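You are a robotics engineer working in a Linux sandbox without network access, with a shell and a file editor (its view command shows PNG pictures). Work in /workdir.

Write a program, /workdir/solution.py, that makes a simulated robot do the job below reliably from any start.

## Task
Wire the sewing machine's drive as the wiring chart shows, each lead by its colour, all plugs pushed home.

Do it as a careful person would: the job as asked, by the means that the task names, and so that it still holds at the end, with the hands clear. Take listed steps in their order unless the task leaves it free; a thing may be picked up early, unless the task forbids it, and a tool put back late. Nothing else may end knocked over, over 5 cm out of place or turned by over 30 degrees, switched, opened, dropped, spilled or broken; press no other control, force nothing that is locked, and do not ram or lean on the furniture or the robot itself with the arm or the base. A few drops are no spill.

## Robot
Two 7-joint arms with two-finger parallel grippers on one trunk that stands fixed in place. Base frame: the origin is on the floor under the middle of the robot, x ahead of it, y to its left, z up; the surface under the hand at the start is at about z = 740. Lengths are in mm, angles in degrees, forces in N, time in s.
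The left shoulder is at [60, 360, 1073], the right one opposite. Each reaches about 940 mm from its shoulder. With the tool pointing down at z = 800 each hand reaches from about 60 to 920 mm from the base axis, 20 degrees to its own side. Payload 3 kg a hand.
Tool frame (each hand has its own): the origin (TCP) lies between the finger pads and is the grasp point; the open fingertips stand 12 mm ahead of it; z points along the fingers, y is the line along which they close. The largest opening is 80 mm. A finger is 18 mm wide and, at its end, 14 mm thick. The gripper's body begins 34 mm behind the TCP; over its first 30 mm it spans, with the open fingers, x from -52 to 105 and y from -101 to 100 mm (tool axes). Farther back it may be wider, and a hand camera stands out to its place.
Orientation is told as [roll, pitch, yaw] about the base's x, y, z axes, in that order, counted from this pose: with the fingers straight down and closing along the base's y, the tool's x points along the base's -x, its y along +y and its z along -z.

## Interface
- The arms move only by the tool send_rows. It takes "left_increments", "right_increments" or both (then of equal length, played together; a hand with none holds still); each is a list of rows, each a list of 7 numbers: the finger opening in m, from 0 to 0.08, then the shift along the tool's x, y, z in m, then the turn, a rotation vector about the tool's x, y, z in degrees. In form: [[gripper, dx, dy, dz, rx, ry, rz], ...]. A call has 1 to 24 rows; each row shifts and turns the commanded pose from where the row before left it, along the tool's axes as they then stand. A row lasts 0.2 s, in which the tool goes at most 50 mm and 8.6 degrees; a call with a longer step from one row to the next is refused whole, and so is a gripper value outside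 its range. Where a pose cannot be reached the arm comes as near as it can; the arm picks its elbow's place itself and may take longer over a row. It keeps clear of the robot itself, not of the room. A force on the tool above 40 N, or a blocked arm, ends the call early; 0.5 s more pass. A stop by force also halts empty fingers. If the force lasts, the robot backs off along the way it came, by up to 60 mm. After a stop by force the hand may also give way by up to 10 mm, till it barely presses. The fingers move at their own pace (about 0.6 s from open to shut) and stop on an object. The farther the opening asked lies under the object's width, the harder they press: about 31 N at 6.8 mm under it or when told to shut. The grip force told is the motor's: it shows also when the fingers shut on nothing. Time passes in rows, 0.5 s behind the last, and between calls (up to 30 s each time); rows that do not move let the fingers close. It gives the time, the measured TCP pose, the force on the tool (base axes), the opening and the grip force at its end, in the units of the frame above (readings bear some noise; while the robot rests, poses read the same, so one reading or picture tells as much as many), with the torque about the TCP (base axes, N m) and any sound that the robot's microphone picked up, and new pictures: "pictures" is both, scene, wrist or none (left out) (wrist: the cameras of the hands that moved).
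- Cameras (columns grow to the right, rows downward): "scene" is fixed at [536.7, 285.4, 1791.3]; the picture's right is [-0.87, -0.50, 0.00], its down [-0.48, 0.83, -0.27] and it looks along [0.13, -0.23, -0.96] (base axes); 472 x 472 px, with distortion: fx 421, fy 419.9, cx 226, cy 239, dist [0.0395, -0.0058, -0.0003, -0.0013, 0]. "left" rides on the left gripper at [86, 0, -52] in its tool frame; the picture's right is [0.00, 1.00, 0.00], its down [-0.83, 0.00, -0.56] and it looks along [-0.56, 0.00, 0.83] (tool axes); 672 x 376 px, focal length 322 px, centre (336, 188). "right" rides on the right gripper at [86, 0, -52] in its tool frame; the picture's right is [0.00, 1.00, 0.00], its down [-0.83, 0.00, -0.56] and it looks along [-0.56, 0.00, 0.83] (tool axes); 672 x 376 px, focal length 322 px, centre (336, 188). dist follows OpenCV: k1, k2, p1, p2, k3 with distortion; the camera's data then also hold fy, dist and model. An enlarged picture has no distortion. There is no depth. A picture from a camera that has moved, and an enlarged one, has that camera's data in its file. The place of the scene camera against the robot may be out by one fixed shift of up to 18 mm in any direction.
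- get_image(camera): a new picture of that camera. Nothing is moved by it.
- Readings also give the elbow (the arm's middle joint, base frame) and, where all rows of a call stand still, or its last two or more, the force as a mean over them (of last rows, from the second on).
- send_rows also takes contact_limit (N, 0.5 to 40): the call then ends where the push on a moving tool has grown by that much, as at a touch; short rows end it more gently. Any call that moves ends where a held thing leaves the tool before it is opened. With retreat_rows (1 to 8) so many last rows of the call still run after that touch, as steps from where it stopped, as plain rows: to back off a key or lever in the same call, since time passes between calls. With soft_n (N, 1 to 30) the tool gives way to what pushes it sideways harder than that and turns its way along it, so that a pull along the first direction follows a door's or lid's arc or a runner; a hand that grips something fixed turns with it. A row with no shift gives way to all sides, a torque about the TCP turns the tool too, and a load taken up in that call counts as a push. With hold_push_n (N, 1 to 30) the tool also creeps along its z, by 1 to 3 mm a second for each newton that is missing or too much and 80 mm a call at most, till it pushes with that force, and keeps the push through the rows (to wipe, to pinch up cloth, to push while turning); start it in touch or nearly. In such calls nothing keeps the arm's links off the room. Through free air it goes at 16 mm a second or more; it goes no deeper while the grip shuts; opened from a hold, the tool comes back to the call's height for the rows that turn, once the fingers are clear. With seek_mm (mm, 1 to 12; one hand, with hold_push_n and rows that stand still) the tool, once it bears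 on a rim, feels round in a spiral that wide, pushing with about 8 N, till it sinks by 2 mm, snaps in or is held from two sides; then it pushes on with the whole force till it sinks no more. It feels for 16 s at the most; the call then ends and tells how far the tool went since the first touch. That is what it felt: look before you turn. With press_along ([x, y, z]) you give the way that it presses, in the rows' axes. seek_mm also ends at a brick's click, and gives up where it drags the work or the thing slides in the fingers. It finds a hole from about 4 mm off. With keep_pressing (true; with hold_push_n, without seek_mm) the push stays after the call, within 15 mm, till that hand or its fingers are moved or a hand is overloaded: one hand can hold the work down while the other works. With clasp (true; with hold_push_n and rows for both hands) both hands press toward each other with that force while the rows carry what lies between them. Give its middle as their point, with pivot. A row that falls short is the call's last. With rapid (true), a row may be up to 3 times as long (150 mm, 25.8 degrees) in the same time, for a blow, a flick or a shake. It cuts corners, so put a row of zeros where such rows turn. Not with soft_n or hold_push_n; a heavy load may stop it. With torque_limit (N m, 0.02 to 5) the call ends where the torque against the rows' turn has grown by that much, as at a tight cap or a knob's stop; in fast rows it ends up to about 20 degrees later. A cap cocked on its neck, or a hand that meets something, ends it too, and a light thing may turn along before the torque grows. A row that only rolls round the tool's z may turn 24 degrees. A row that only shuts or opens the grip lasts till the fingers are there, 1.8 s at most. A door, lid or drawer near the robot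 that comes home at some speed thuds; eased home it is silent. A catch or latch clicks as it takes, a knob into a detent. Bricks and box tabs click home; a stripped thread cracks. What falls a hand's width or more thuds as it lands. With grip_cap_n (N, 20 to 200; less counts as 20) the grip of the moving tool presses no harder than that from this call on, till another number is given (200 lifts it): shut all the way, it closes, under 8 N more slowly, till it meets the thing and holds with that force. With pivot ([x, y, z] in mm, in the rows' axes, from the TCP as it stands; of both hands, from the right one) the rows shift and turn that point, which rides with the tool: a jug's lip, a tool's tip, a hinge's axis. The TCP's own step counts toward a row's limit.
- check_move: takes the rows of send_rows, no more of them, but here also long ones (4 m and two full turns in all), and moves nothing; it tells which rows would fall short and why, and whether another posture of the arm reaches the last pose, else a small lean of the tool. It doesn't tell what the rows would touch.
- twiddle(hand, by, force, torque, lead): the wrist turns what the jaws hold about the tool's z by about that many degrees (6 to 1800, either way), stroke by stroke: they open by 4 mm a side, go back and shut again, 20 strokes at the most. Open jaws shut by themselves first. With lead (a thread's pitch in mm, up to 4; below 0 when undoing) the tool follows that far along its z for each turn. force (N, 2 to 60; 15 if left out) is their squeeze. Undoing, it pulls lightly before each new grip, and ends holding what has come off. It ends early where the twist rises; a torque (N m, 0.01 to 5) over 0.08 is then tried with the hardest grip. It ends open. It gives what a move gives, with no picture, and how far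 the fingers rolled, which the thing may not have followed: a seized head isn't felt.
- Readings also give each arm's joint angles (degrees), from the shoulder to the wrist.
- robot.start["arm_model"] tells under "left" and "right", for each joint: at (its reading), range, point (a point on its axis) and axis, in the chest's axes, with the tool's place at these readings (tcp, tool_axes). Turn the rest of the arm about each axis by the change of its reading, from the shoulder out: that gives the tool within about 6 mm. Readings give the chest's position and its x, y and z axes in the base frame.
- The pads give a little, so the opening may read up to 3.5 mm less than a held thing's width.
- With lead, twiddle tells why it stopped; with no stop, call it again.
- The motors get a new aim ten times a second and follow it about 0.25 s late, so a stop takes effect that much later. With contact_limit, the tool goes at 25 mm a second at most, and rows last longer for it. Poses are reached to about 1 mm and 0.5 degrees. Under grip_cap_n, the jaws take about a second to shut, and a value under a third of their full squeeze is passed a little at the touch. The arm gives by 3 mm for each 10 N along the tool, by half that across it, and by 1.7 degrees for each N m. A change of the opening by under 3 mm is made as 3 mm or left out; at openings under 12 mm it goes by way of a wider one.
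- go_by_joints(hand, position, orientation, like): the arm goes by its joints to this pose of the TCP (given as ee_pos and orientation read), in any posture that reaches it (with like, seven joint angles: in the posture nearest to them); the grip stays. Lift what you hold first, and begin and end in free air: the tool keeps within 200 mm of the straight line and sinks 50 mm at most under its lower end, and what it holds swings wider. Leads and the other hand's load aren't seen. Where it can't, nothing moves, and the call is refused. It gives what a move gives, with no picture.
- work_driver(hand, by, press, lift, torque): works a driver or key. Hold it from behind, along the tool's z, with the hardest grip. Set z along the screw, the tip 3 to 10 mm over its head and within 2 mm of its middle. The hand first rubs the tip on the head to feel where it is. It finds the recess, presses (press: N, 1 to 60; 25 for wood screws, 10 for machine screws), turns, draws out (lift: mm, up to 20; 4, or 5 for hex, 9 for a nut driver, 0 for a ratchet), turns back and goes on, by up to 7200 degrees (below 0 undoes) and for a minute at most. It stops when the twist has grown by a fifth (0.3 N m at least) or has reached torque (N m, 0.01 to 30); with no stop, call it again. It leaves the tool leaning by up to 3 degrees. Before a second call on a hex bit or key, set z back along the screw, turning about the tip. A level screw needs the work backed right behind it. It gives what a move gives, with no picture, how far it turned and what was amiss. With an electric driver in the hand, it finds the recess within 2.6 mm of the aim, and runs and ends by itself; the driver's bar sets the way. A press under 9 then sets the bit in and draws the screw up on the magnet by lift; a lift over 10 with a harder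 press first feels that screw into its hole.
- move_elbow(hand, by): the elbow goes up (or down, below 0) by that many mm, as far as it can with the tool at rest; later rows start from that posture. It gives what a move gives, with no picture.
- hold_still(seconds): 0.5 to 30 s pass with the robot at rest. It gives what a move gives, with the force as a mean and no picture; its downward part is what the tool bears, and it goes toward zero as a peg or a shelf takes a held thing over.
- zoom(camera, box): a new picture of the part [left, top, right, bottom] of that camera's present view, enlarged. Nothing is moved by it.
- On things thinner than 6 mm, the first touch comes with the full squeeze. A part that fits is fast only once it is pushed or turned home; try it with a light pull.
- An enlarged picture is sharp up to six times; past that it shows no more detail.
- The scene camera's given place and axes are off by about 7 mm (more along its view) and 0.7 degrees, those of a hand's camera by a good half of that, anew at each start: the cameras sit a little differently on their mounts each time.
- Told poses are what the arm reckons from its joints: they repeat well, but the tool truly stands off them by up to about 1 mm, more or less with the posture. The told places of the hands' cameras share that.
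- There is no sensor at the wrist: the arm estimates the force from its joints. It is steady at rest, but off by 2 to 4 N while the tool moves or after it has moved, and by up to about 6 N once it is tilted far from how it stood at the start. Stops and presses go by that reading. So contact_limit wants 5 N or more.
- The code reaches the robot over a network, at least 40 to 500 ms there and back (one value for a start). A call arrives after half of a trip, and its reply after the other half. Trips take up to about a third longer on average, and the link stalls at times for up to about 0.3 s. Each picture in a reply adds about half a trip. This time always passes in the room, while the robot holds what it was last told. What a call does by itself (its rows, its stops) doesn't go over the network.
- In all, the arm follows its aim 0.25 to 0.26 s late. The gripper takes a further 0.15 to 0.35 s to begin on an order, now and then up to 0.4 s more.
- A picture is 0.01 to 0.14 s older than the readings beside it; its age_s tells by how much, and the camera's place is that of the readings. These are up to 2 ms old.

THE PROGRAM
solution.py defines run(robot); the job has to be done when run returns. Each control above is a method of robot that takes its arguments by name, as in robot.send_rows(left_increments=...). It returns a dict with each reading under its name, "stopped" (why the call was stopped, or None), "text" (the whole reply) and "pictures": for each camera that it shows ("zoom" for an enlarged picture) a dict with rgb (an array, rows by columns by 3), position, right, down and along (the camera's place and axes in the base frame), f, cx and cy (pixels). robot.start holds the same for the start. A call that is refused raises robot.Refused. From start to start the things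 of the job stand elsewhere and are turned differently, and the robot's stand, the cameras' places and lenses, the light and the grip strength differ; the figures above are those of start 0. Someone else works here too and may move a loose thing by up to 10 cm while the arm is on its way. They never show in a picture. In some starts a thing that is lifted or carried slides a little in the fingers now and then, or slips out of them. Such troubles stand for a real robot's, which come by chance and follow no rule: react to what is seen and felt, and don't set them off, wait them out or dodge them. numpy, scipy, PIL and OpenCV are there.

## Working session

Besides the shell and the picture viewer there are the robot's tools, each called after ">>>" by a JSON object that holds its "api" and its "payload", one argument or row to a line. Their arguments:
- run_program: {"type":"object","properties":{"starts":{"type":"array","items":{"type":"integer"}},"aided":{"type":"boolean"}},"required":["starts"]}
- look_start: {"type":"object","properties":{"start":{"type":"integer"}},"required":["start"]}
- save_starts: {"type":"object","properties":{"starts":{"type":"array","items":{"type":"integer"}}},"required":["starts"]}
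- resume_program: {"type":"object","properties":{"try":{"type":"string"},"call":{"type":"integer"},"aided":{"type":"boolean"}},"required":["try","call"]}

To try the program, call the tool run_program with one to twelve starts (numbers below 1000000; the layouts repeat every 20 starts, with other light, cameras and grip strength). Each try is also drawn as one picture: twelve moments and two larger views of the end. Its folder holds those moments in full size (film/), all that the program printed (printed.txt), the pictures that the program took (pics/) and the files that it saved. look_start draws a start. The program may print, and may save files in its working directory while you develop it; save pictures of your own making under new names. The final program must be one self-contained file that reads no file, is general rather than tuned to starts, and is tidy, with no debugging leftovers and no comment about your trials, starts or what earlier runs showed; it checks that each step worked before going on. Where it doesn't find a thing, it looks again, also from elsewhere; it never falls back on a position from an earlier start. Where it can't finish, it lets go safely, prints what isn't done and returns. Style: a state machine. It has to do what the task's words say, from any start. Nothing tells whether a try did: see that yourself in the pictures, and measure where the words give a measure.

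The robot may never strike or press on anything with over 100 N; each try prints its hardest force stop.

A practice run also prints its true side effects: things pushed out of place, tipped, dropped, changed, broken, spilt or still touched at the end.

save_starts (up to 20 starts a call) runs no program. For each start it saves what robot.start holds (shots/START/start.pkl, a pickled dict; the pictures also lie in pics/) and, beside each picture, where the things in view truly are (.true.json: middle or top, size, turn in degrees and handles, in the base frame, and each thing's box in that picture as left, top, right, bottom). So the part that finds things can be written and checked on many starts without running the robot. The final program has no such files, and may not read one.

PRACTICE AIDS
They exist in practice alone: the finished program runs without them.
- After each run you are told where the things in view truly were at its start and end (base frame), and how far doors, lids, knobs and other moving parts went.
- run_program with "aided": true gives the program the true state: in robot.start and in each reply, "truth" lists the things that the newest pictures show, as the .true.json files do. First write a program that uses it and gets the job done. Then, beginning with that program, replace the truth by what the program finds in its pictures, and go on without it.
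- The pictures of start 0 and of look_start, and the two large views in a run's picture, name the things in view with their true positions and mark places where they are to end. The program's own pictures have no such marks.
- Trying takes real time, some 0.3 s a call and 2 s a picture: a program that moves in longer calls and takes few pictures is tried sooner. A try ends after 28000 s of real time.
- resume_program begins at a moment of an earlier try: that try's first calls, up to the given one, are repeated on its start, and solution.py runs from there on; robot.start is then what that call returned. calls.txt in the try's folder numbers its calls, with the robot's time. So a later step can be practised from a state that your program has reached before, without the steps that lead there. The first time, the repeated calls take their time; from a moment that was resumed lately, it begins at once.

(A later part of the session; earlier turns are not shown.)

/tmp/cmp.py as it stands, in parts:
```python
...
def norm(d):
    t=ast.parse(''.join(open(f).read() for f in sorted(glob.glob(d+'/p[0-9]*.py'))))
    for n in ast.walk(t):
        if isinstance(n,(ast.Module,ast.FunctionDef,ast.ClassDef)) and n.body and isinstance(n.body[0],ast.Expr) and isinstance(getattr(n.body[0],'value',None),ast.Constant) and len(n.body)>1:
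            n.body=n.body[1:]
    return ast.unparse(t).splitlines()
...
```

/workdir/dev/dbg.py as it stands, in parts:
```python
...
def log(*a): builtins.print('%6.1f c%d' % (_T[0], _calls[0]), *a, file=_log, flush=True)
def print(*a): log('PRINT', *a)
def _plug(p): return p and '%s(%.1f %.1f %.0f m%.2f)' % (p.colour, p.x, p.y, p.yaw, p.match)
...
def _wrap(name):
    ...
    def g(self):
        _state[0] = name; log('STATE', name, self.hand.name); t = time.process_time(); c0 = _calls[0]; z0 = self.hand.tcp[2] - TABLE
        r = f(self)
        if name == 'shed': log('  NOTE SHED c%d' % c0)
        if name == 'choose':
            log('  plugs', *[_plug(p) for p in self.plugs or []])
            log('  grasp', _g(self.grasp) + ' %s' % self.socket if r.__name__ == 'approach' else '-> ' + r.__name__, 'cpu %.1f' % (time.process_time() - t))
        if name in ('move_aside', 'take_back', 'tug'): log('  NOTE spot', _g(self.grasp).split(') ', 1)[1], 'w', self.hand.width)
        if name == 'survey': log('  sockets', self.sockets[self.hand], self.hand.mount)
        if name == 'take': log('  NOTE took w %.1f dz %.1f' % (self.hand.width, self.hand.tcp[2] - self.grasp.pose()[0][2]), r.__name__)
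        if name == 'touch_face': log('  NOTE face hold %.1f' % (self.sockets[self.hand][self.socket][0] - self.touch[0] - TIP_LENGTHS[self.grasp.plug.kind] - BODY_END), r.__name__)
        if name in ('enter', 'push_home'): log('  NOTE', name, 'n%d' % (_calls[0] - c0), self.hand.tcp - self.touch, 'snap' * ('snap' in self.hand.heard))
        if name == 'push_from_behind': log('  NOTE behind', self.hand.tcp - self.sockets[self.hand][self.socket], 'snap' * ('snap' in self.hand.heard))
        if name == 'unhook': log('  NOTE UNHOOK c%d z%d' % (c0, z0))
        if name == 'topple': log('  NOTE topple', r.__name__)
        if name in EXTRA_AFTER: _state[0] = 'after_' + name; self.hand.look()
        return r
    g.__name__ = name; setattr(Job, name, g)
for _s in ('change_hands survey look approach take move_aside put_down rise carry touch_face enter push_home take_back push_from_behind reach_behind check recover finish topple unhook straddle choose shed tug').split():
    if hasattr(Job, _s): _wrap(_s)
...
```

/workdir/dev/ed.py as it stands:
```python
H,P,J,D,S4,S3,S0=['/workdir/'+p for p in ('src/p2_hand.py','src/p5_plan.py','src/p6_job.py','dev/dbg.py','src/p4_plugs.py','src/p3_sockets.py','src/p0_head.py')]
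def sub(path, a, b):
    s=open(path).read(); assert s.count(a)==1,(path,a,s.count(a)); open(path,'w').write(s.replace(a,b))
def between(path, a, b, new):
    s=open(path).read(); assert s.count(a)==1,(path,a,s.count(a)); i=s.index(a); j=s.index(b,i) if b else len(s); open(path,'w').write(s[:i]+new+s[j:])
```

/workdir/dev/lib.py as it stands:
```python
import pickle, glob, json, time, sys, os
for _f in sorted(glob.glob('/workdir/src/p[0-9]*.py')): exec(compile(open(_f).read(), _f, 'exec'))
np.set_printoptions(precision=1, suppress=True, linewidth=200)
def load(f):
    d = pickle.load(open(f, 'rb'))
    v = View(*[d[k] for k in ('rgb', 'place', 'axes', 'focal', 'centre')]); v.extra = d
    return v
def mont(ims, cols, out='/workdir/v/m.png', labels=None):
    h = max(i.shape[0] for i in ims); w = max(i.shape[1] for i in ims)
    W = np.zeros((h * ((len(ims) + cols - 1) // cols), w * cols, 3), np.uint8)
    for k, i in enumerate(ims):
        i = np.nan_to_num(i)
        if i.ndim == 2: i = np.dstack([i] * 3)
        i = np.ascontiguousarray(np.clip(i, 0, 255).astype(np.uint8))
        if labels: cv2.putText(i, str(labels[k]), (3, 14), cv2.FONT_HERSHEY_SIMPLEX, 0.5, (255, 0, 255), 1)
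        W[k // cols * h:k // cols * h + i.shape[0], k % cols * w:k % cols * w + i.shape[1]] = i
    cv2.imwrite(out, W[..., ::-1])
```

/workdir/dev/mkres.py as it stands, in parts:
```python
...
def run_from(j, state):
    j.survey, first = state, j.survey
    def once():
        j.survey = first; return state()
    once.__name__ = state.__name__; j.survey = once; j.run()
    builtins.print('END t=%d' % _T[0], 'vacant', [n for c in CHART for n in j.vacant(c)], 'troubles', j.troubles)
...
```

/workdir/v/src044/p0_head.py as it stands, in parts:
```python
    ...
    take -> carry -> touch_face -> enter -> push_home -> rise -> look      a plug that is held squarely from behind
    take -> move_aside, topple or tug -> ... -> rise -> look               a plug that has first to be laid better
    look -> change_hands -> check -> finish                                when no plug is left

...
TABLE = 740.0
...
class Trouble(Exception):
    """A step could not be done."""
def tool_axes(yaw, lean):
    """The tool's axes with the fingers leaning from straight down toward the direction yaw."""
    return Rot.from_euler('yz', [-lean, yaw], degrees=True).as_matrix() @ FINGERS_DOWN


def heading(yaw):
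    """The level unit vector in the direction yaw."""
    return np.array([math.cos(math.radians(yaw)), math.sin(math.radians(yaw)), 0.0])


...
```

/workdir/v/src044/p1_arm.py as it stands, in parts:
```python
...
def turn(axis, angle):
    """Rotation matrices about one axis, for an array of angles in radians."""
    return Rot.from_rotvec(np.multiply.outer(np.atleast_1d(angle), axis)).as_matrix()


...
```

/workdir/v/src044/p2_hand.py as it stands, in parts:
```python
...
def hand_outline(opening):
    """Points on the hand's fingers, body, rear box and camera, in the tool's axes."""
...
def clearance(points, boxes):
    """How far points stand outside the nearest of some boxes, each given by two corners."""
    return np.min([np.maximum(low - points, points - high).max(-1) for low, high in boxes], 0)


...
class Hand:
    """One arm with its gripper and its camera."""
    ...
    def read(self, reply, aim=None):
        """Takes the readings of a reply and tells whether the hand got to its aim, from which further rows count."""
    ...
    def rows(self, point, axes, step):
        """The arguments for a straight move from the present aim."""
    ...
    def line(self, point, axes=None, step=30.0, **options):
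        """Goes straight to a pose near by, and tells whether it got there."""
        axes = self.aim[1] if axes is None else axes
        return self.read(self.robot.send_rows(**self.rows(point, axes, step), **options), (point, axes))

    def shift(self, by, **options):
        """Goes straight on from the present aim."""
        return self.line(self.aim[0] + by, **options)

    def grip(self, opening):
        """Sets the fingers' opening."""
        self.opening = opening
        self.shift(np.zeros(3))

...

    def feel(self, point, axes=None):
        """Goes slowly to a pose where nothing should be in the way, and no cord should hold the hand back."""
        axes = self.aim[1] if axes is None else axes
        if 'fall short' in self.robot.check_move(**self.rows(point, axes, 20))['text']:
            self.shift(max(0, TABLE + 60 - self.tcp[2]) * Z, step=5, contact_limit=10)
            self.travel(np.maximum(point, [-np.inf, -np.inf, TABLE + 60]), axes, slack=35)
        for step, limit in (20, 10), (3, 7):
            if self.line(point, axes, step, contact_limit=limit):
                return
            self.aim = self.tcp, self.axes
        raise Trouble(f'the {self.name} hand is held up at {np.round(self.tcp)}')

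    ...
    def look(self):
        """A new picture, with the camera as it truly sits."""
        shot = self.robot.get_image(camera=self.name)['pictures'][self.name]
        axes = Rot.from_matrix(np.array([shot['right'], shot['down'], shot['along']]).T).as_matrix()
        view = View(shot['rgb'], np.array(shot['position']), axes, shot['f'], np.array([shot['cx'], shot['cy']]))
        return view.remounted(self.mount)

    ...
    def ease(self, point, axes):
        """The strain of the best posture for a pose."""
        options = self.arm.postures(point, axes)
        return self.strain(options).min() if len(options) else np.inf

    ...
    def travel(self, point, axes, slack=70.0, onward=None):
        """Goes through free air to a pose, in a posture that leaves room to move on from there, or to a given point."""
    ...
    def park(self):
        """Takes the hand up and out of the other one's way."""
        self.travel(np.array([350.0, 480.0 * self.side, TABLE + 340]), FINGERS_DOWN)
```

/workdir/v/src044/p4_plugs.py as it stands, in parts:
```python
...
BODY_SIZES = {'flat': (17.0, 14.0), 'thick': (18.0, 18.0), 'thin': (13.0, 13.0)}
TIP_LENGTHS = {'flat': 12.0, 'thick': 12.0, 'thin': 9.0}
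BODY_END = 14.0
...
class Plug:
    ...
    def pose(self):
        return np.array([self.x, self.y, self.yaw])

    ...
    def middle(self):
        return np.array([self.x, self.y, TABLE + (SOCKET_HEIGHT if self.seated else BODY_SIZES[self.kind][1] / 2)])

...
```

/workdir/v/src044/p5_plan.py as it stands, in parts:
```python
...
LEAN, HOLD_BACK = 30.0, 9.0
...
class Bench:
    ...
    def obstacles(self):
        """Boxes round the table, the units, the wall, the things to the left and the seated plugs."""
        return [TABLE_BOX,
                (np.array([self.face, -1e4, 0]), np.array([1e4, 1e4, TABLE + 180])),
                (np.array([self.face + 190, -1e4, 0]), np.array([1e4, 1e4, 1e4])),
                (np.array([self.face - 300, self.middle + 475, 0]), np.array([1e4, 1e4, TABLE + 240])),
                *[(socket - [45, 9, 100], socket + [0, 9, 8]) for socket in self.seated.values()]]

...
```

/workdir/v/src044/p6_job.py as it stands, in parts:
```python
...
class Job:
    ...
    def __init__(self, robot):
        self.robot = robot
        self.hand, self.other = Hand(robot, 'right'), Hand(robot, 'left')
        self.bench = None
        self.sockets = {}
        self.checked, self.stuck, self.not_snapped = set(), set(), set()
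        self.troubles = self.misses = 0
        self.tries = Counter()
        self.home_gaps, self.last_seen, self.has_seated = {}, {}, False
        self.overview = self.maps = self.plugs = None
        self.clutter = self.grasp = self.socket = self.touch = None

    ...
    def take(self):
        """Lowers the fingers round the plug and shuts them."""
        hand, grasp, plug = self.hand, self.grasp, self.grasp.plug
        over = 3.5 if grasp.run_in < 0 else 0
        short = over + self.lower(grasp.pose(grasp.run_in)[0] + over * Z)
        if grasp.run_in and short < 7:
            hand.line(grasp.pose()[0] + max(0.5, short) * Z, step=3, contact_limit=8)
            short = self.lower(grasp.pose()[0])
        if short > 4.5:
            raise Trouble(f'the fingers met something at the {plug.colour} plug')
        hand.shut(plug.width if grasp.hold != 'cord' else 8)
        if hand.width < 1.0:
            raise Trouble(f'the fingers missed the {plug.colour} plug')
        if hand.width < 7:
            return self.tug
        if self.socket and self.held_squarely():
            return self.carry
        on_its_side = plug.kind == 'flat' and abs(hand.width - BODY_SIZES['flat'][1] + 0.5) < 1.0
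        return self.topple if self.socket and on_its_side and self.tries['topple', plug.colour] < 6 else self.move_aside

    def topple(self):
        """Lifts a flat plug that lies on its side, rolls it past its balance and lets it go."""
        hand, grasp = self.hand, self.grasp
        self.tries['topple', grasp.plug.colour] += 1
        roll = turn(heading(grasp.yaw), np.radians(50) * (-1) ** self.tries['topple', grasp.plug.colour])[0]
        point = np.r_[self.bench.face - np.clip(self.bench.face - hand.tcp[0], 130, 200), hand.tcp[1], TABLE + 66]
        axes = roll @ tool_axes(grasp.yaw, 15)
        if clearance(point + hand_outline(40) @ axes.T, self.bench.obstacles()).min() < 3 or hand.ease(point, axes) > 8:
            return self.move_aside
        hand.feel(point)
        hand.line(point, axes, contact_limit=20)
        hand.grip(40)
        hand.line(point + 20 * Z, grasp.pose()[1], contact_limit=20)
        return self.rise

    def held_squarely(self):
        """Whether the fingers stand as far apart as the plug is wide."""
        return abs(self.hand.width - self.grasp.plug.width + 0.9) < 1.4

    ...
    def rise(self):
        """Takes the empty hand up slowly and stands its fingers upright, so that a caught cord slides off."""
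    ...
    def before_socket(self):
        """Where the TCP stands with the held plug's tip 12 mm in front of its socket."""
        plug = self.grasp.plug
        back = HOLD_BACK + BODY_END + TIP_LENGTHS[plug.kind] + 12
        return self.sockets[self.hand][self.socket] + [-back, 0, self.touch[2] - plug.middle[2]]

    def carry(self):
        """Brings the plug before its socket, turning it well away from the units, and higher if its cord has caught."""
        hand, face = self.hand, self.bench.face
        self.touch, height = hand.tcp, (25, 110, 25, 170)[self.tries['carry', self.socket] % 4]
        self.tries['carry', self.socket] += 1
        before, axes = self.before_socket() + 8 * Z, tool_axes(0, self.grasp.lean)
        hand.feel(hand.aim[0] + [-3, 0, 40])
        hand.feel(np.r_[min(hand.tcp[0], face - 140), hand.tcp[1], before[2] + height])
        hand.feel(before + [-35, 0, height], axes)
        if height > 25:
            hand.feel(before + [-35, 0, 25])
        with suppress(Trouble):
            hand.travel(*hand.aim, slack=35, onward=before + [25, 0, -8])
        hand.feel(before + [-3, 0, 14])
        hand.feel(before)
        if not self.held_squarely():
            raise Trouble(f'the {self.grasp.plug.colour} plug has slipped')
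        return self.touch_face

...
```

```bash
cd /workdir && cat > dev/xm.py <<'E'
# usage: xm.py RUN [pattern] : montage of the debug pictures *_x.pkl
exec(open('/workdir/dev/lib.py').read())
fs=sorted(glob.glob('/workdir/runs/%s/*_%s.pkl'%(sys.argv[1],sys.argv[2] if len(sys.argv)>2 else 'x')))
z=float(os.environ.get('Z',1)); box=eval(os.environ.get('B','20,300,196,476'))
mont([cv2.resize(np.ascontiguousarray(load(f).rgb[::-1,::-1][box[0]:box[1],box[2]:box[3]]),None,fx=z,fy=z) for f in fs],int(os.environ.get('C',5)),labels=[os.path.basename(f)[:3] for f in fs])
E
python dev/xm.py 046_start106; grep -v STATE runs/046_start106/log.txt | cut -c1-170 | head -40
```

```text
1243.7 c1     go_b r  [571.3, -150.9, 1030.1] [0.1, 21.1, 0.0] F [0.9, 0.4, 1.1] w 40.2 0.1 J [-35  28  64 102 -15  84  34] 
1243.7 c2     pic 001_look
1243.7 c2   plugs blue(529.2 -386.1 -6 m0.78)
1243.7 c2   grasp blue(529.2 -386.1 -6 m0.78) BEHIND (520 -385 -6) sk0 ln30 op25 c0.4 panel cpu 0.5
1247.5 c3     go_b r  [545.6, -268.2, 947.9] [-15.1, -6.3, -11.2] F [0.7, 0.1, 0.6] w 40.2 0.0 J [-68  29  86 133 -53  62  64] 
1250.0 c4     go_b r  [520.0, -385.0, 865.4] [-0.1, -30.0, -5.6] F [0.9, -0.4, 0.2] w 40.2 0.0 J [ -94   45   77  149 -114   33   82] 
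1251.7 c5     send r  [521.2, -384.4, 815.2] [-0.2, -30.0, -5.7] F [0.9, 0.4, 0.7] w 0.0 29.3 J [ -87   52   68  146 -125   37   87] 
1251.7 c6     pic 002_approach
1254.5 c8     send r {'contact_limit': 10} [520.7, -383.2, 774.0] [-0.1, -30.0, -5.7] F [1.6, 0.3, 0.3] w 0.0 28.6 J [ -82   57   62  143 -132   39   90] 
1255.6 c9     send r  [520.6, -383.3, 774.1] [-0.1, -30.0, -5.7] F [1.7, 0.2, 0.3] w 25.0 0.1 J [ -82   57   62  143 -132   39   90] 
1257.7 c10     send r {'contact_limit': 8} [521.1, -383.6, 755.3] [-0.1, -30.0, -5.6] F [0.5, -0.6, 3.5] w 25.0 0.1 J [ -81   60   59  142 -135   40   90] 
1259.3 c11     send r  [521.1, -383.6, 755.3] [-0.1, -30.0, -5.6] F [1.7, -0.4, 1.4] w 13.2 39.7 J [ -81   60   59  142 -135   40   91] 
1259.3 c11   NOTE took w 13.2 dz -0.1 topple
1262.2 c13     send r {'contact_limit': 10} [521.6, -384.0, 805.5] [-0.2, -29.9, -5.6] F [0.9, -1.0, -0.1] w 13.2 38.9 J [ -85   53   66  145 -126   37   88] 
1264.7 c14     send r {'contact_limit': 20} [521.6, -383.6, 805.6] [51.1, -9.7, -17.3] F [-0.6, 2.6, 0.0] w 13.2 39.0 J [-102   82   62  142  -58   25   16] 
1264.7 c15     pic 003_x
1266.2 c16     send r  [521.5, -383.6, 805.5] [51.0, -9.7, -17.3] F [-0.6, 2.5, 0.2] w 18.2 0.1 J [-102   82   62  142  -59   25   16] 
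1266.2 c17     pic 004_x
1267.8 c18     send r  [521.5, -383.6, 805.5] [51.0, -9.7, -17.3] F [-0.7, 2.4, 0.2] w 24.2 0.0 J [-102   82   62  142  -59   25   16] 
1267.8 c19     pic 005_x
1269.1 c20     send r  [521.5, -383.6, 805.5] [51.0, -9.7, -17.3] F [-0.7, 2.5, 0.1] w 40.2 0.1 J [-102   82   62  142  -59   25   16] 
1269.1 c21     pic 006_x
1271.8 c22     send r {'contact_limit': 20} [521.4, -384.3, 826.1] [0.2, -30.1, -6.0] F [1.0, -0.1, 0.1] w 40.2 0.0 J [ -84   43   66  145 -123   30   91] 
1271.8 c23     pic 007_x
1274.9 c25     send r {'contact_limit': 10} [521.4, -385.1, 845.5] [0.3, 0.1, -5.9] F [0.7, 0.3, 1.3] w 40.2 0.0 J [-81  41  72 140 -62  45  44] 
1281.1 c27     send r {'contact_limit': 10} [521.2, -385.2, 979.2] [0.3, 0.0, -5.8] F [1.2, 0.3, 1.7] w 40.2 0.0 J [-101   41  101  138  -47   61   37] 
1283.8 c28     go_b r  [571.6, -150.7, 1030.9] [0.0, 20.8, 0.3] F [1.4, -0.8, 2.2] w 40.2 0.0 J [-34  27  62 102 -14  84  33] 
1283.8 c29     pic 008_look
1283.8 c29   plugs blue(539.2 -368.0 7 m0.75)
1283.8 c29   grasp blue(539.2 -368.0 7 m0.75) BEHIND (530 -369 7) sk0 ln30 op25 c0.4 panel cpu 0.4
1287.1 c30     go_b r  [550.5, -260.9, 948.0] [-16.8, -24.6, -7.5] F [2.0, -0.2, 0.7] w 40.2 0.0 J [-26  -1  40 143 -51  32  69] 
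1289.7 c31     go_b r  [530.0, -369.4, 864.9] [-0.1, -30.0, 7.0] F [1.2, 0.1, 0.5] w 40.2 0.1 J [ -64   22   50  140 -122    4   94] 
1291.3 c32     send r  [530.3, -369.8, 815.3] [-0.1, -30.0, 7.0] F [0.5, 0.9, -0.4] w 0.0 28.6 J [ -65   34   50  138 -132   13   97] 
1291.3 c33     pic 009_approach
1294.1 c35     send r {'contact_limit': 10} [530.4, -368.5, 774.4] [-0.1, -30.0, 7.0] F [1.3, 0.1, 1.4] w 0.0 28.1 J [ -66   44   50  137 -136   20   95] 
1295.4 c36     send r  [530.3, -368.6, 774.4] [-0.1, -30.0, 7.0] F [1.2, 0.0, 1.4] w 25.0 0.1 J [ -66   44   50  137 -136   20   95] 
1297.5 c37     send r {'contact_limit': 8} [529.9, -369.0, 755.1] [-0.1, -30.0, 7.0] F [0.9, -1.5, 2.3] w 25.0 0.1 J [ -68   50   50  136 -138   23   92] 
1298.9 c38     send r  [529.8, -368.7, 755.1] [-0.1, -30.0, 7.0] F [0.9, -1.0, 1.6] w 13.2 39.2 J [ -68   50   50  136 -138   23   92] 
1298.9 c38   NOTE took w 13.2 dz -0.3 topple
1301.8 c40     send r {'contact_limit': 10} [529.5, -369.3, 805.7] [-0.1, -29.9, 7.0] F [1.1, 1.2, -0.4] w 13.2 38.6 J [ -71   40   54  139 -130   18   90] 
```

View /workdir/v/m.png

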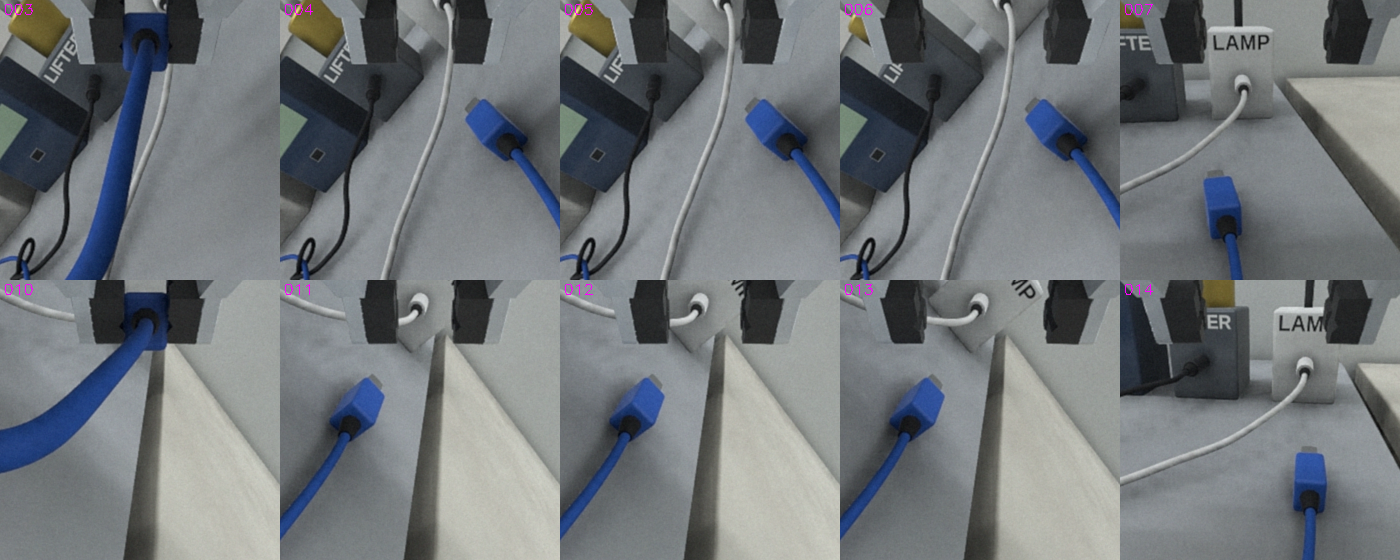

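```bash
cd /workdir && cat > dev/g.py <<'E'
def upto(j, state, last):
    while state.__name__ not in last: state = state()
    return state
def go(j):
    h = j.hand
    for sign, height, climb in ((1, 12, 0.0), (-1, 12, 0.0), (1, 9, 0.7), (-1, 9, 0.7)):
        s = upto(j, j.look, ('topple', 'carry', 'move_aside'))
        g = j.grasp; builtins.print('width', h.width, s.__name__)
        if s.__name__ != 'topple':
            h.grip(25); j.rise(); break
        across = sign * heading(g.yaw + 90)
        h.grip(70)
        p = np.r_[h.aim[0][:2], TABLE + 12 + height] + 10 * heading(g.yaw)
        h.line(p, tool_axes(g.yaw, 0), step=10, contact_limit=10)
        h.shift(27 * across, step=6); _state[0] = 'x'; h.look()
        for k in range(4):
            h.shift(5 * across + (5 * climb * Z if k < 2 else 0), step=2); h.look()
        h.shift(30 * Z)
        j.rise()
E
python dev/mkres2.py 044_start106 right 'not panel' dev/g.py
```

```text
1636 solution.py
```

>>> {"api": "resume_program", "payload": {
  "try": "044_start106",
  "call": 711,
  "aided": true
}}

```text
start 106: the program ran to its end; ended at 1404 s after 120 calls; force stops 0; side effects: none; picture: runs/047_start106/film.png
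truly, at the start (base frame, mm): red lead middle [640.0, 150.0, 743.0]; red plug middle [604.0, 9.0, 749.0], turned -30.0 degrees; red plug middle [573.0, 27.0, 749.0], turned -30.0 degrees; yellow lead middle [525.0, 142.0, 743.0]; yellow plug middle [498.0, 4.0, 747.0], turned -11.0 degrees; yellow plug middle [462.0, 11.0, 747.0], turned -11.0 degrees; green lead middle [381.0, 206.0, 724.0]; green plug middle [476.0, 103.0, 747.0], turned 36.0 degrees; green plug middle [447.0, 82.0, 747.0], turned 35.0 degrees; blue lead middle [641.0, -237.0, 744.0]; blue plug middle [665.0, -95.0, 747.0], turned -4.0 degrees; blue plug middle [632.0, -93.0, 747.0], turned 8.0 degrees; black lead middle [591.0, -202.0, 744.0]; black plug middle [572.0, -61.0, 746.0], turned 14.0 degrees; black plug middle [537.0, -69.0, 746.0], turned 16.0 degrees; white lead middle [472.0, -254.0, 743.0]
truly, at the end (base frame, mm): red lead middle [556.0, 150.0, 753.0]; red plug middle [682.0, 255.0, 774.0], turned 90.0 degrees; red plug middle [682.0, 59.0, 774.0], turned 90.0 degrees; yellow lead middle [547.0, 172.0, 755.0]; yellow plug middle [682.0, 195.0, 774.0], turned 90.0 degrees; yellow plug middle [682.0, 97.0, 774.0], turned 90.0 degrees; green lead middle [575.0, 192.0, 758.0]; green plug middle [682.0, 365.0, 774.0], turned 90.0 degrees; green plug middle [682.0, 19.0, 774.0], turned 90.0 degrees; blue lead middle [535.0, -240.0, 754.0]; blue plug middle [565.0, -386.0, 748.0], turned -31.0 degrees; blue plug middle [682.0, -59.0, 774.0], turned -88.0 degrees; black lead middle [594.0, -166.0, 756.0]; black plug middle [680.0, -297.0, 774.0], turned -93.0 degrees; black plug middle [681.0, -20.0, 774.0], turned -89.0 degrees; white lead middle [563.0, -242.0, 760.0]
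width 13.2 topple
width 13.2 topple
width 13.2 topple
width 13.2 topple
```

```bash
cd /workdir; r=$(ls runs | tail -1); echo $r; B=0,280,136,536 Z=0.7 python dev/xm.py $r
```

```text
047_start106
```

View /workdir/v/m.png

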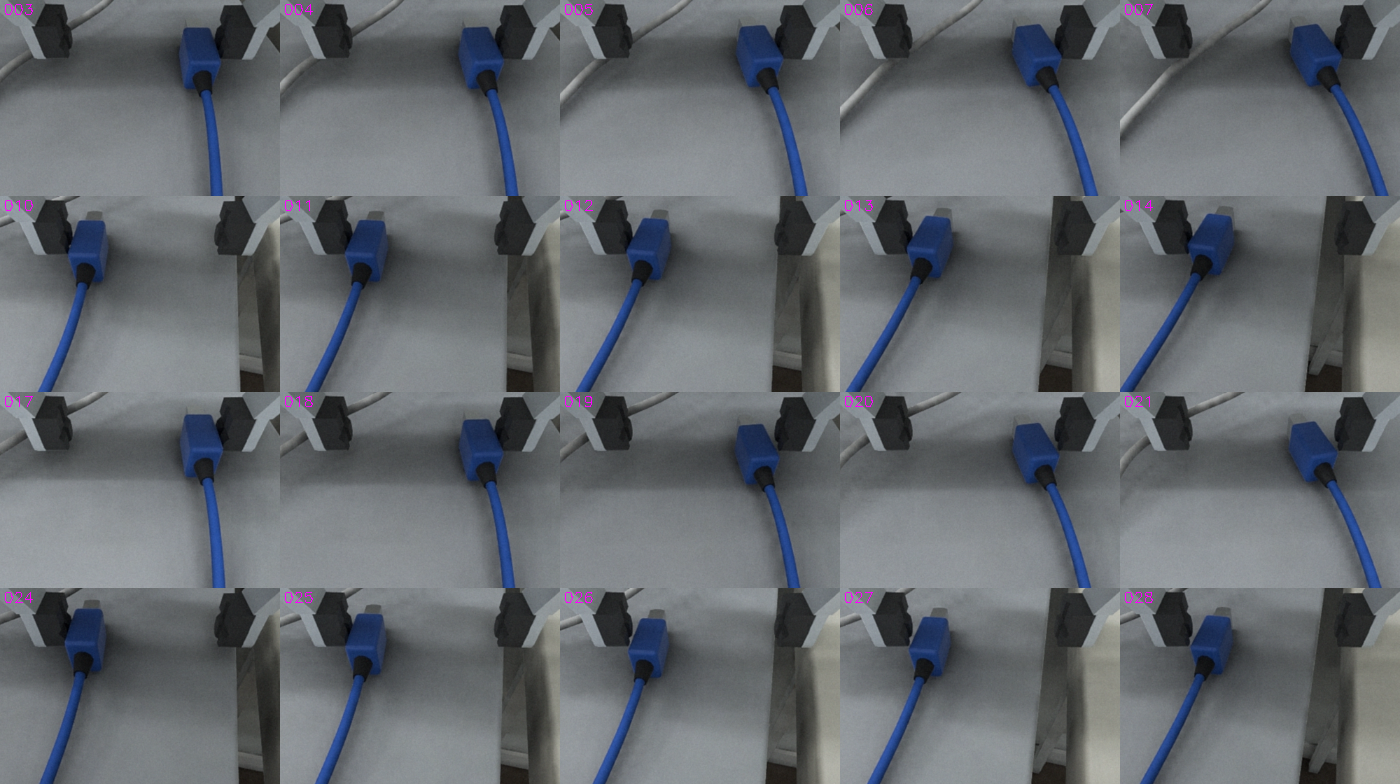

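```bash
cd /workdir && cat > dev/g.py <<'E'
def upto(j, state, last):
    while state.__name__ not in last: state = state()
    return state
def go(j):
    h = j.hand
    for k in range(2):
        s = upto(j, j.look, ('topple', 'carry', 'move_aside'))
        g = j.grasp; builtins.print('width', h.width, s.__name__)
        point = np.r_[j.bench.face - 170, np.clip(h.tcp[1], -300, 300), TABLE + 38]
        opts = [turn(heading(g.yaw + 90), np.radians(70))[0] @ turn(heading(g.yaw), np.radians(90 * sign))[0] @ g.pose()[1] for sign in (1, -1)]
        e = [h.ease(point, a) for a in opts]; builtins.print(e, [clearance(point + hand_outline(40) @ a.T, j.bench.obstacles()).min() for a in opts])
        axes = opts[int(np.argmin(e))]
        h.feel(h.aim[0] + 30 * Z); h.feel(point + 70 * Z); h.feel(point + 70 * Z, axes); _state[0] = 'x'; h.look()
        h.line(point, step=8, contact_limit=10); h.look()
        for o in (20, 40): h.grip(o); h.look()
        out = -axes[:, 2] * [1, 1, 0]; out /= np.linalg.norm(out)
        for _ in range(3): h.shift(12 * out, step=6, contact_limit=10); h.look()
        h.feel(h.aim[0] + 80 * Z); h.look(); h.feel(h.aim[0], tool_axes(g.yaw, 0)); h.look()
        j.rise(); h.look()
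    j.look()
E
python dev/mkres2.py 044_start106 right 'not panel' dev/g.py
```

```text
1636 solution.py
```

>>> {"api": "resume_program", "payload": {
  "try": "044_start106",
  "call": 711,
  "aided": true
}}

```text
start 106: the program ran to its end; ended at 1355 s after 83 calls; force stops 0; side effects: drive blue lead is still touched; picture: runs/048_start106/film.png
truly, at the start (base frame, mm): red lead middle [640.0, 150.0, 743.0]; red plug middle [604.0, 9.0, 749.0], turned -30.0 degrees; red plug middle [573.0, 27.0, 749.0], turned -30.0 degrees; yellow lead middle [525.0, 142.0, 743.0]; yellow plug middle [498.0, 4.0, 747.0], turned -11.0 degrees; yellow plug middle [462.0, 11.0, 747.0], turned -11.0 degrees; green lead middle [381.0, 206.0, 724.0]; green plug middle [476.0, 103.0, 747.0], turned 36.0 degrees; green plug middle [447.0, 82.0, 747.0], turned 35.0 degrees; blue lead middle [641.0, -237.0, 744.0]; blue plug middle [665.0, -95.0, 747.0], turned -4.0 degrees; blue plug middle [632.0, -93.0, 747.0], turned 8.0 degrees; black lead middle [591.0, -202.0, 744.0]; black plug middle [572.0, -61.0, 746.0], turned 14.0 degrees; black plug middle [537.0, -69.0, 746.0], turned 16.0 degrees; white lead middle [472.0, -254.0, 743.0]
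truly, at the end (base frame, mm): red lead middle [556.0, 150.0, 753.0]; red plug middle [682.0, 255.0, 774.0], turned 90.0 degrees; red plug middle [682.0, 59.0, 774.0], turned 90.0 degrees; yellow lead middle [547.0, 172.0, 755.0]; yellow plug middle [682.0, 195.0, 774.0], turned 90.0 degrees; yellow plug middle [682.0, 97.0, 774.0], turned 90.0 degrees; green lead middle [575.0, 192.0, 758.0]; green plug middle [682.0, 365.0, 774.0], turned 90.0 degrees; green plug middle [682.0, 19.0, 774.0], turned 90.0 degrees; blue lead middle [584.0, -161.0, 902.0]; blue plug middle [587.0, -182.0, 936.0], turned -80.0 degrees; blue plug middle [682.0, -59.0, 774.0], turned -88.0 degrees; black lead middle [600.0, -163.0, 791.0]; black plug middle [680.0, -297.0, 774.0], turned -92.0 degrees; black plug middle [681.0, -20.0, 774.0], turned -89.0 degrees; white lead middle [564.0, -239.0, 765.0]
width 13.2 topple
[np.float64(0.5340147496547285), np.float64(0.36394237156318665)] [np.float64(7.165346812497091), np.float64(7.165346812497091)]
width 13.2 topple
[np.float64(0.19145656924050058), np.float64(0.977839690054724)] [np.float64(7.165346812497091), np.float64(7.165346812497091)]
```

```bash
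cd /workdir; r=$(ls runs | tail -1); echo $r; B=0,280,136,536 Z=0.7 python dev/xm.py $r
```

```text
048_start106
```

View /workdir/v/m.png

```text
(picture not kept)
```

```bash
cd /workdir && cat > dev/g.py <<'E'
def upto(j, state, last):
    while state.__name__ not in last: state = state()
    return state
def go(j):
    h = j.hand
    for angle, height in ((75, 100), (-75, 100), (0, 50), (95, 115), (-95, 115), (0, 50), (0, 0)):
        s = upto(j, j.look, ('topple', 'carry', 'move_aside', 'tug', 'shed'))
        g = j.grasp; builtins.print('width', h.width, s.__name__, _plug(g.plug), 'next', angle); j.tries['blue'] = 1
        if not height or s.__name__ in ('shed', 'tug'): break
        point = np.r_[j.bench.face - 170, np.clip(h.tcp[1], -330, 330), TABLE + height]
        axes = turn(heading(g.yaw), np.radians(angle))[0] @ g.pose()[1]
        h.feel(h.aim[0] + 30 * Z); h.feel(point); h.feel(point, axes); _state[0] = 'x'; h.look()
        h.grip(40); h.look()
        h.feel(point + 20 * Z, g.pose()[1]); h.look()
        j.rise()
    h.grip(40)
E
python dev/mkres2.py 044_start106 right 'not panel' dev/g.py
```

```text
1636 solution.py
```

>>> {"api": "resume_program", "payload": {
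  "try": "044_start106",
  "call": 711,
  "aided": true
}}

```text
start 106: the program ran to its end; ended at 1391 s after 103 calls; force stops 0; side effects: drive blue lead a is still touched; picture: runs/049_start106/film.png
truly, at the start (base frame, mm): red lead middle [640.0, 150.0, 743.0]; red plug middle [604.0, 9.0, 749.0], turned -30.0 degrees; red plug middle [573.0, 27.0, 749.0], turned -30.0 degrees; yellow lead middle [525.0, 142.0, 743.0]; yellow plug middle [498.0, 4.0, 747.0], turned -11.0 degrees; yellow plug middle [462.0, 11.0, 747.0], turned -11.0 degrees; green lead middle [381.0, 206.0, 724.0]; green plug middle [476.0, 103.0, 747.0], turned 36.0 degrees; green plug middle [447.0, 82.0, 747.0], turned 35.0 degrees; blue lead middle [641.0, -237.0, 744.0]; blue plug middle [665.0, -95.0, 747.0], turned -4.0 degrees; blue plug middle [632.0, -93.0, 747.0], turned 8.0 degrees; black lead middle [591.0, -202.0, 744.0]; black plug middle [572.0, -61.0, 746.0], turned 14.0 degrees; black plug middle [537.0, -69.0, 746.0], turned 16.0 degrees; white lead middle [472.0, -254.0, 743.0]
truly, at the end (base frame, mm): red lead middle [556.0, 150.0, 753.0]; red plug middle [682.0, 255.0, 774.0], turned 90.0 degrees; red plug middle [682.0, 59.0, 774.0], turned 90.0 degrees; yellow lead middle [547.0, 172.0, 755.0]; yellow plug middle [682.0, 195.0, 774.0], turned 90.0 degrees; yellow plug middle [682.0, 97.0, 774.0], turned 90.0 degrees; green lead middle [575.0, 192.0, 758.0]; green plug middle [682.0, 365.0, 774.0], turned 90.0 degrees; green plug middle [682.0, 19.0, 774.0], turned 90.0 degrees; blue lead middle [540.0, -230.0, 803.0]; blue plug middle [525.0, -296.0, 855.0], turned 172.0 degrees; blue plug middle [682.0, -59.0, 774.0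], turned -88.0 degrees; black lead middle [594.0, -166.0, 756.0]; black plug middle [681.0, -20.0, 774.0], turned -89.0 degrees; white lead middle [563.0, -243.0, 760.0]; square mast middle [650.0, 505.0, 856.0], turned -90.0 degrees
width 13.2 topple blue(529.0 -385.8 -8 m0.77) next 75
width 13.3 topple blue(557.4 -320.3 35 m0.65) next -75
width 13.2 topple blue(587.9 -300.6 79 m0.65) next 0
width 13.3 topple blue(547.7 -299.5 83 m0.53) next 95
h.feel(point, axes); _state[0] = 'x'; h.look()
                                              ~~~~~~^^^^^^^^^^^^^
  File "solution.py", line 269, in feel
    raise Trouble(f'the {self.name} hand is held up at {np.round(self.tcp)}')
<run_path>.Trouble: the right hand is held up at [ 525. -311.  856.]
```

```bash
cd /workdir; r=$(ls runs | tail -1); echo $r; B=0,376,86,586 Z=0.46 C=6 python dev/xm.py $r
```

```text
049_start106
```

View /workdir/v/m.png

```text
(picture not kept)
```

```bash
cd /workdir && cat > /tmp/e.py <<'E'
exec(open('/workdir/dev/ed.py').read())
sub(J, """        if self.socket and self.held_squarely():
            return self.carry
        on_its_side = plug.kind == 'flat' and abs(hand.width - BODY_SIZES['flat'][1] + 0.5) < 1.0
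        return self.topple if self.socket and on_its_side and self.tries['topple', plug.colour] < 6 else self.move_aside
""", """        self.over_plug = hand.tcp[2] - plug.middle[2]
        if self.socket and self.held_squarely():
            return self.carry
        on_its_side = plug.kind == 'flat' and abs(hand.width - FLAT_THICKNESS + 0.7) < 1.3
        return self.hold_out if self.socket and on_its_side else self.move_aside
""")
between(J, "    def topple(self):", "    def held_squarely(self):", '''    def hold_out(self):
        """Holds a flat plug that lay on its side out to the other hand."""
        hand, bench = self.hand, self.bench
        hand.feel(hand.aim[0] + [-3, 0, 40])
        hand.feel(np.r_[min(hand.tcp[0], bench.face - 140), hand.tcp[1], TABLE + 100])
        meeting = np.array([bench.face - 175, bench.middle + 130 * hand.side, TABLE + 150])
        hand.feel(meeting, tool_axes(-90 * hand.side, self.grasp.lean))
        if hand.width < FLAT_THICKNESS - 2:
            raise Trouble(f'the {self.grasp.plug.colour} plug has slipped')
        return self.turn_over

    def turn_over(self):
        """The other hand takes the plug by its front, gives it a quarter turn between the opened fingers and leaves."""
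        hand, other, plug = self.hand, self.other, self.grasp.plug
        ahead, higher = -hand.side * Y, (plug.width - FLAT_THICKNESS) / 2
        front = hand.tcp + (HOLD_BACK + BODY_END + 6.5) * ahead + (higher - self.over_plug) * Z
        axes, other.bench = tool_axes(-90 * hand.side, -90), self.bench
        try:
            other.travel(front + 90 * ahead, axes, onward=front)
            other.grip(32)
            other.feel(front)
            other.shut(FLAT_THICKNESS)
            turned = [end for end in turn(Y, np.radians([-90, 90])) @ axes if other.can_reach(front, end)]
            if other.width < 5 or not turned:
                raise Trouble(f'the {other.name} hand cannot turn the {plug.colour} plug over')
            hand.grip(50)
            hand.shift(higher * Z)
            other.line(front, turned[0])
            hand.shut(plug.width)
        finally:
            other.grip(32)
            other.shift(90 * ahead, contact_limit=15)
            other.park()
        if not self.held_squarely():
            raise Trouble(f'the {plug.colour} plug has not been turned over')
        return self.carry

''')
sub(J, "[-back, 0, self.touch[2] - plug.middle[2]]", "[-back, 0, self.over_plug]")
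sub(J, "self.touch, height = hand.tcp, (25, 110, 25, 170)[self.tries['carry', self.socket] % 4]", "height = (25, 110, 25, 170)[self.tries['carry', self.socket] % 4]")
sub(J, "self.clutter = self.grasp = self.socket = self.touch = None", "self.clutter = self.grasp = self.socket = self.over_plug = self.touch = None")
sub(H, """    def feel(self, point, axes=None):""", '''    def can_reach(self, point, axes):
        """Whether the arm can follow a straight move to a pose."""
        return 'fall short' not in self.robot.check_move(**self.rows(point, axes, 20))['text']

    def feel(self, point, axes=None):''')
sub(H, "if 'fall short' in self.robot.check_move(**self.rows(point, axes, 20))['text']:", "if not self.can_reach(point, axes):")
sub(S4, "TIP_LENGTHS = ", "FLAT_THICKNESS = BODY_SIZES['flat'][1]\nTIP_LENGTHS = ")
sub(S0, """    take -> move_aside, topple or tug -> ... -> rise -> look               a plug that has first to be laid better
""", """    take -> hold_out -> turn_over -> carry                                 a flat plug that lay on its side
    take -> move_aside or tug -> put_down -> rise -> look                  a plug that has first to be laid better
""")
sub(D, "finish topple unhook", "finish hold_out turn_over unhook")
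sub(D, "if name == 'topple': log('  NOTE topple', r.__name__)", "if name == 'turn_over': log('  NOTE TURNED w', self.hand.width)")
E
cat dev/ed.py; python /tmp/e.py; grep -n "self.touch\|topple" src/*.py; cat > dev/g.py <<'E'
def go(j):
    g = Hand.shut
    def shut(self, w):
        g(self, w)
        if _state[0] in ('turn_over', 'x'): _state[0] = 'x'; j.hand.look(); j.other.look()
    Hand.shut = shut
    run_from(j, j.look)
E
python dev/mkres2.py 044_start106 right 'not panel' dev/g.py
```

```text
H,P,J,D,S4,S3,S0=['/workdir/'+p for p in ('src/p2_hand.py','src/p5_plan.py','src/p6_job.py','dev/dbg.py','src/p4_plugs.py','src/p3_sockets.py','src/p0_head.py')]
def sub(path, a, b):
    s=open(path).read(); assert s.count(a)==1,(path,a,s.count(a)); open(path,'w').write(s.replace(a,b))
def between(path, a, b, new):
    s=open(path).read(); assert s.count(a)==1,(path,a,s.count(a)); i=s.index(a); j=s.index(b,i) if b else len(s); open(path,'w').write(s[:i]+new+s[j:])
src/p6_job.py:36:        self.clutter = self.grasp = self.socket = self.over_plug = self.touch = None
src/p6_job.py:457:        return self.touch_face
src/p6_job.py:463:        touched, self.touch = bool(hand.stopped), np.r_[hand.tcp[0], before[1:]]
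src/p6_job.py:467:        hand.line(self.touch - 5 * X, step=4)
src/p6_job.py:474:        return self.hand.tcp[0] - self.touch[0]
1665 solution.py
```

>>> {"api": "resume_program", "payload": {
  "try": "044_start106",
  "call": 711,
  "aided": false
}}

```text
start 106: the program ran to its end; ended at 1551 s after 175 calls; force stops 0; side effects: none; picture: runs/050_start106/film.png
truly, at the start (base frame, mm): red lead middle [640.0, 150.0, 743.0]; red plug middle [604.0, 9.0, 749.0], turned -30.0 degrees; red plug middle [573.0, 27.0, 749.0], turned -30.0 degrees; yellow lead middle [525.0, 142.0, 743.0]; yellow plug middle [498.0, 4.0, 747.0], turned -11.0 degrees; yellow plug middle [462.0, 11.0, 747.0], turned -11.0 degrees; green lead middle [381.0, 206.0, 724.0]; green plug middle [476.0, 103.0, 747.0], turned 36.0 degrees; green plug middle [447.0, 82.0, 747.0], turned 35.0 degrees; blue lead middle [641.0, -237.0, 744.0]; blue plug middle [665.0, -95.0, 747.0], turned -4.0 degrees; blue plug middle [632.0, -93.0, 747.0], turned 8.0 degrees; black lead middle [591.0, -202.0, 744.0]; black plug middle [572.0, -61.0, 746.0], turned 14.0 degrees; black plug middle [537.0, -69.0, 746.0], turned 16.0 degrees; white lead middle [472.0, -254.0, 743.0]
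truly, at the end (base frame, mm): red lead middle [556.0, 150.0, 753.0]; red plug middle [682.0, 255.0, 774.0], turned 90.0 degrees; red plug middle [682.0, 59.0, 774.0], turned 90.0 degrees; yellow lead middle [547.0, 172.0, 755.0]; yellow plug middle [682.0, 195.0, 774.0], turned 90.0 degrees; yellow plug middle [682.0, 97.0, 774.0], turned 90.0 degrees; green lead middle [575.0, 192.0, 758.0]; green plug middle [682.0, 365.0, 774.0], turned 90.0 degrees; green plug middle [682.0, 19.0, 774.0], turned 90.0 degrees; blue lead middle [576.0, -165.0, 785.0]; blue plug middle [681.0, -196.0, 774.0], turned -93.0 degrees; blue plug middle [681.0, -59.0, 774.0], turned -87.0 degrees; black lead middle [598.0, -162.0, 755.0]; black plug middle [680.0, -297.0, 774.0], turned -92.0 degrees; black plug middle [681.0, -20.0, 774.0], turned -90.0 degrees; white lead middle [562.0, -242.0, 759.0]
solution.py:385: UserWarning: Gimbal lock detected. Setting third angle to zero since it is not possible to uniquely determine all angles.
  if all(self.hop(*stage) for stage in zip(tcps, frames, way)):
END t=1550 vacant [] troubles 0
```

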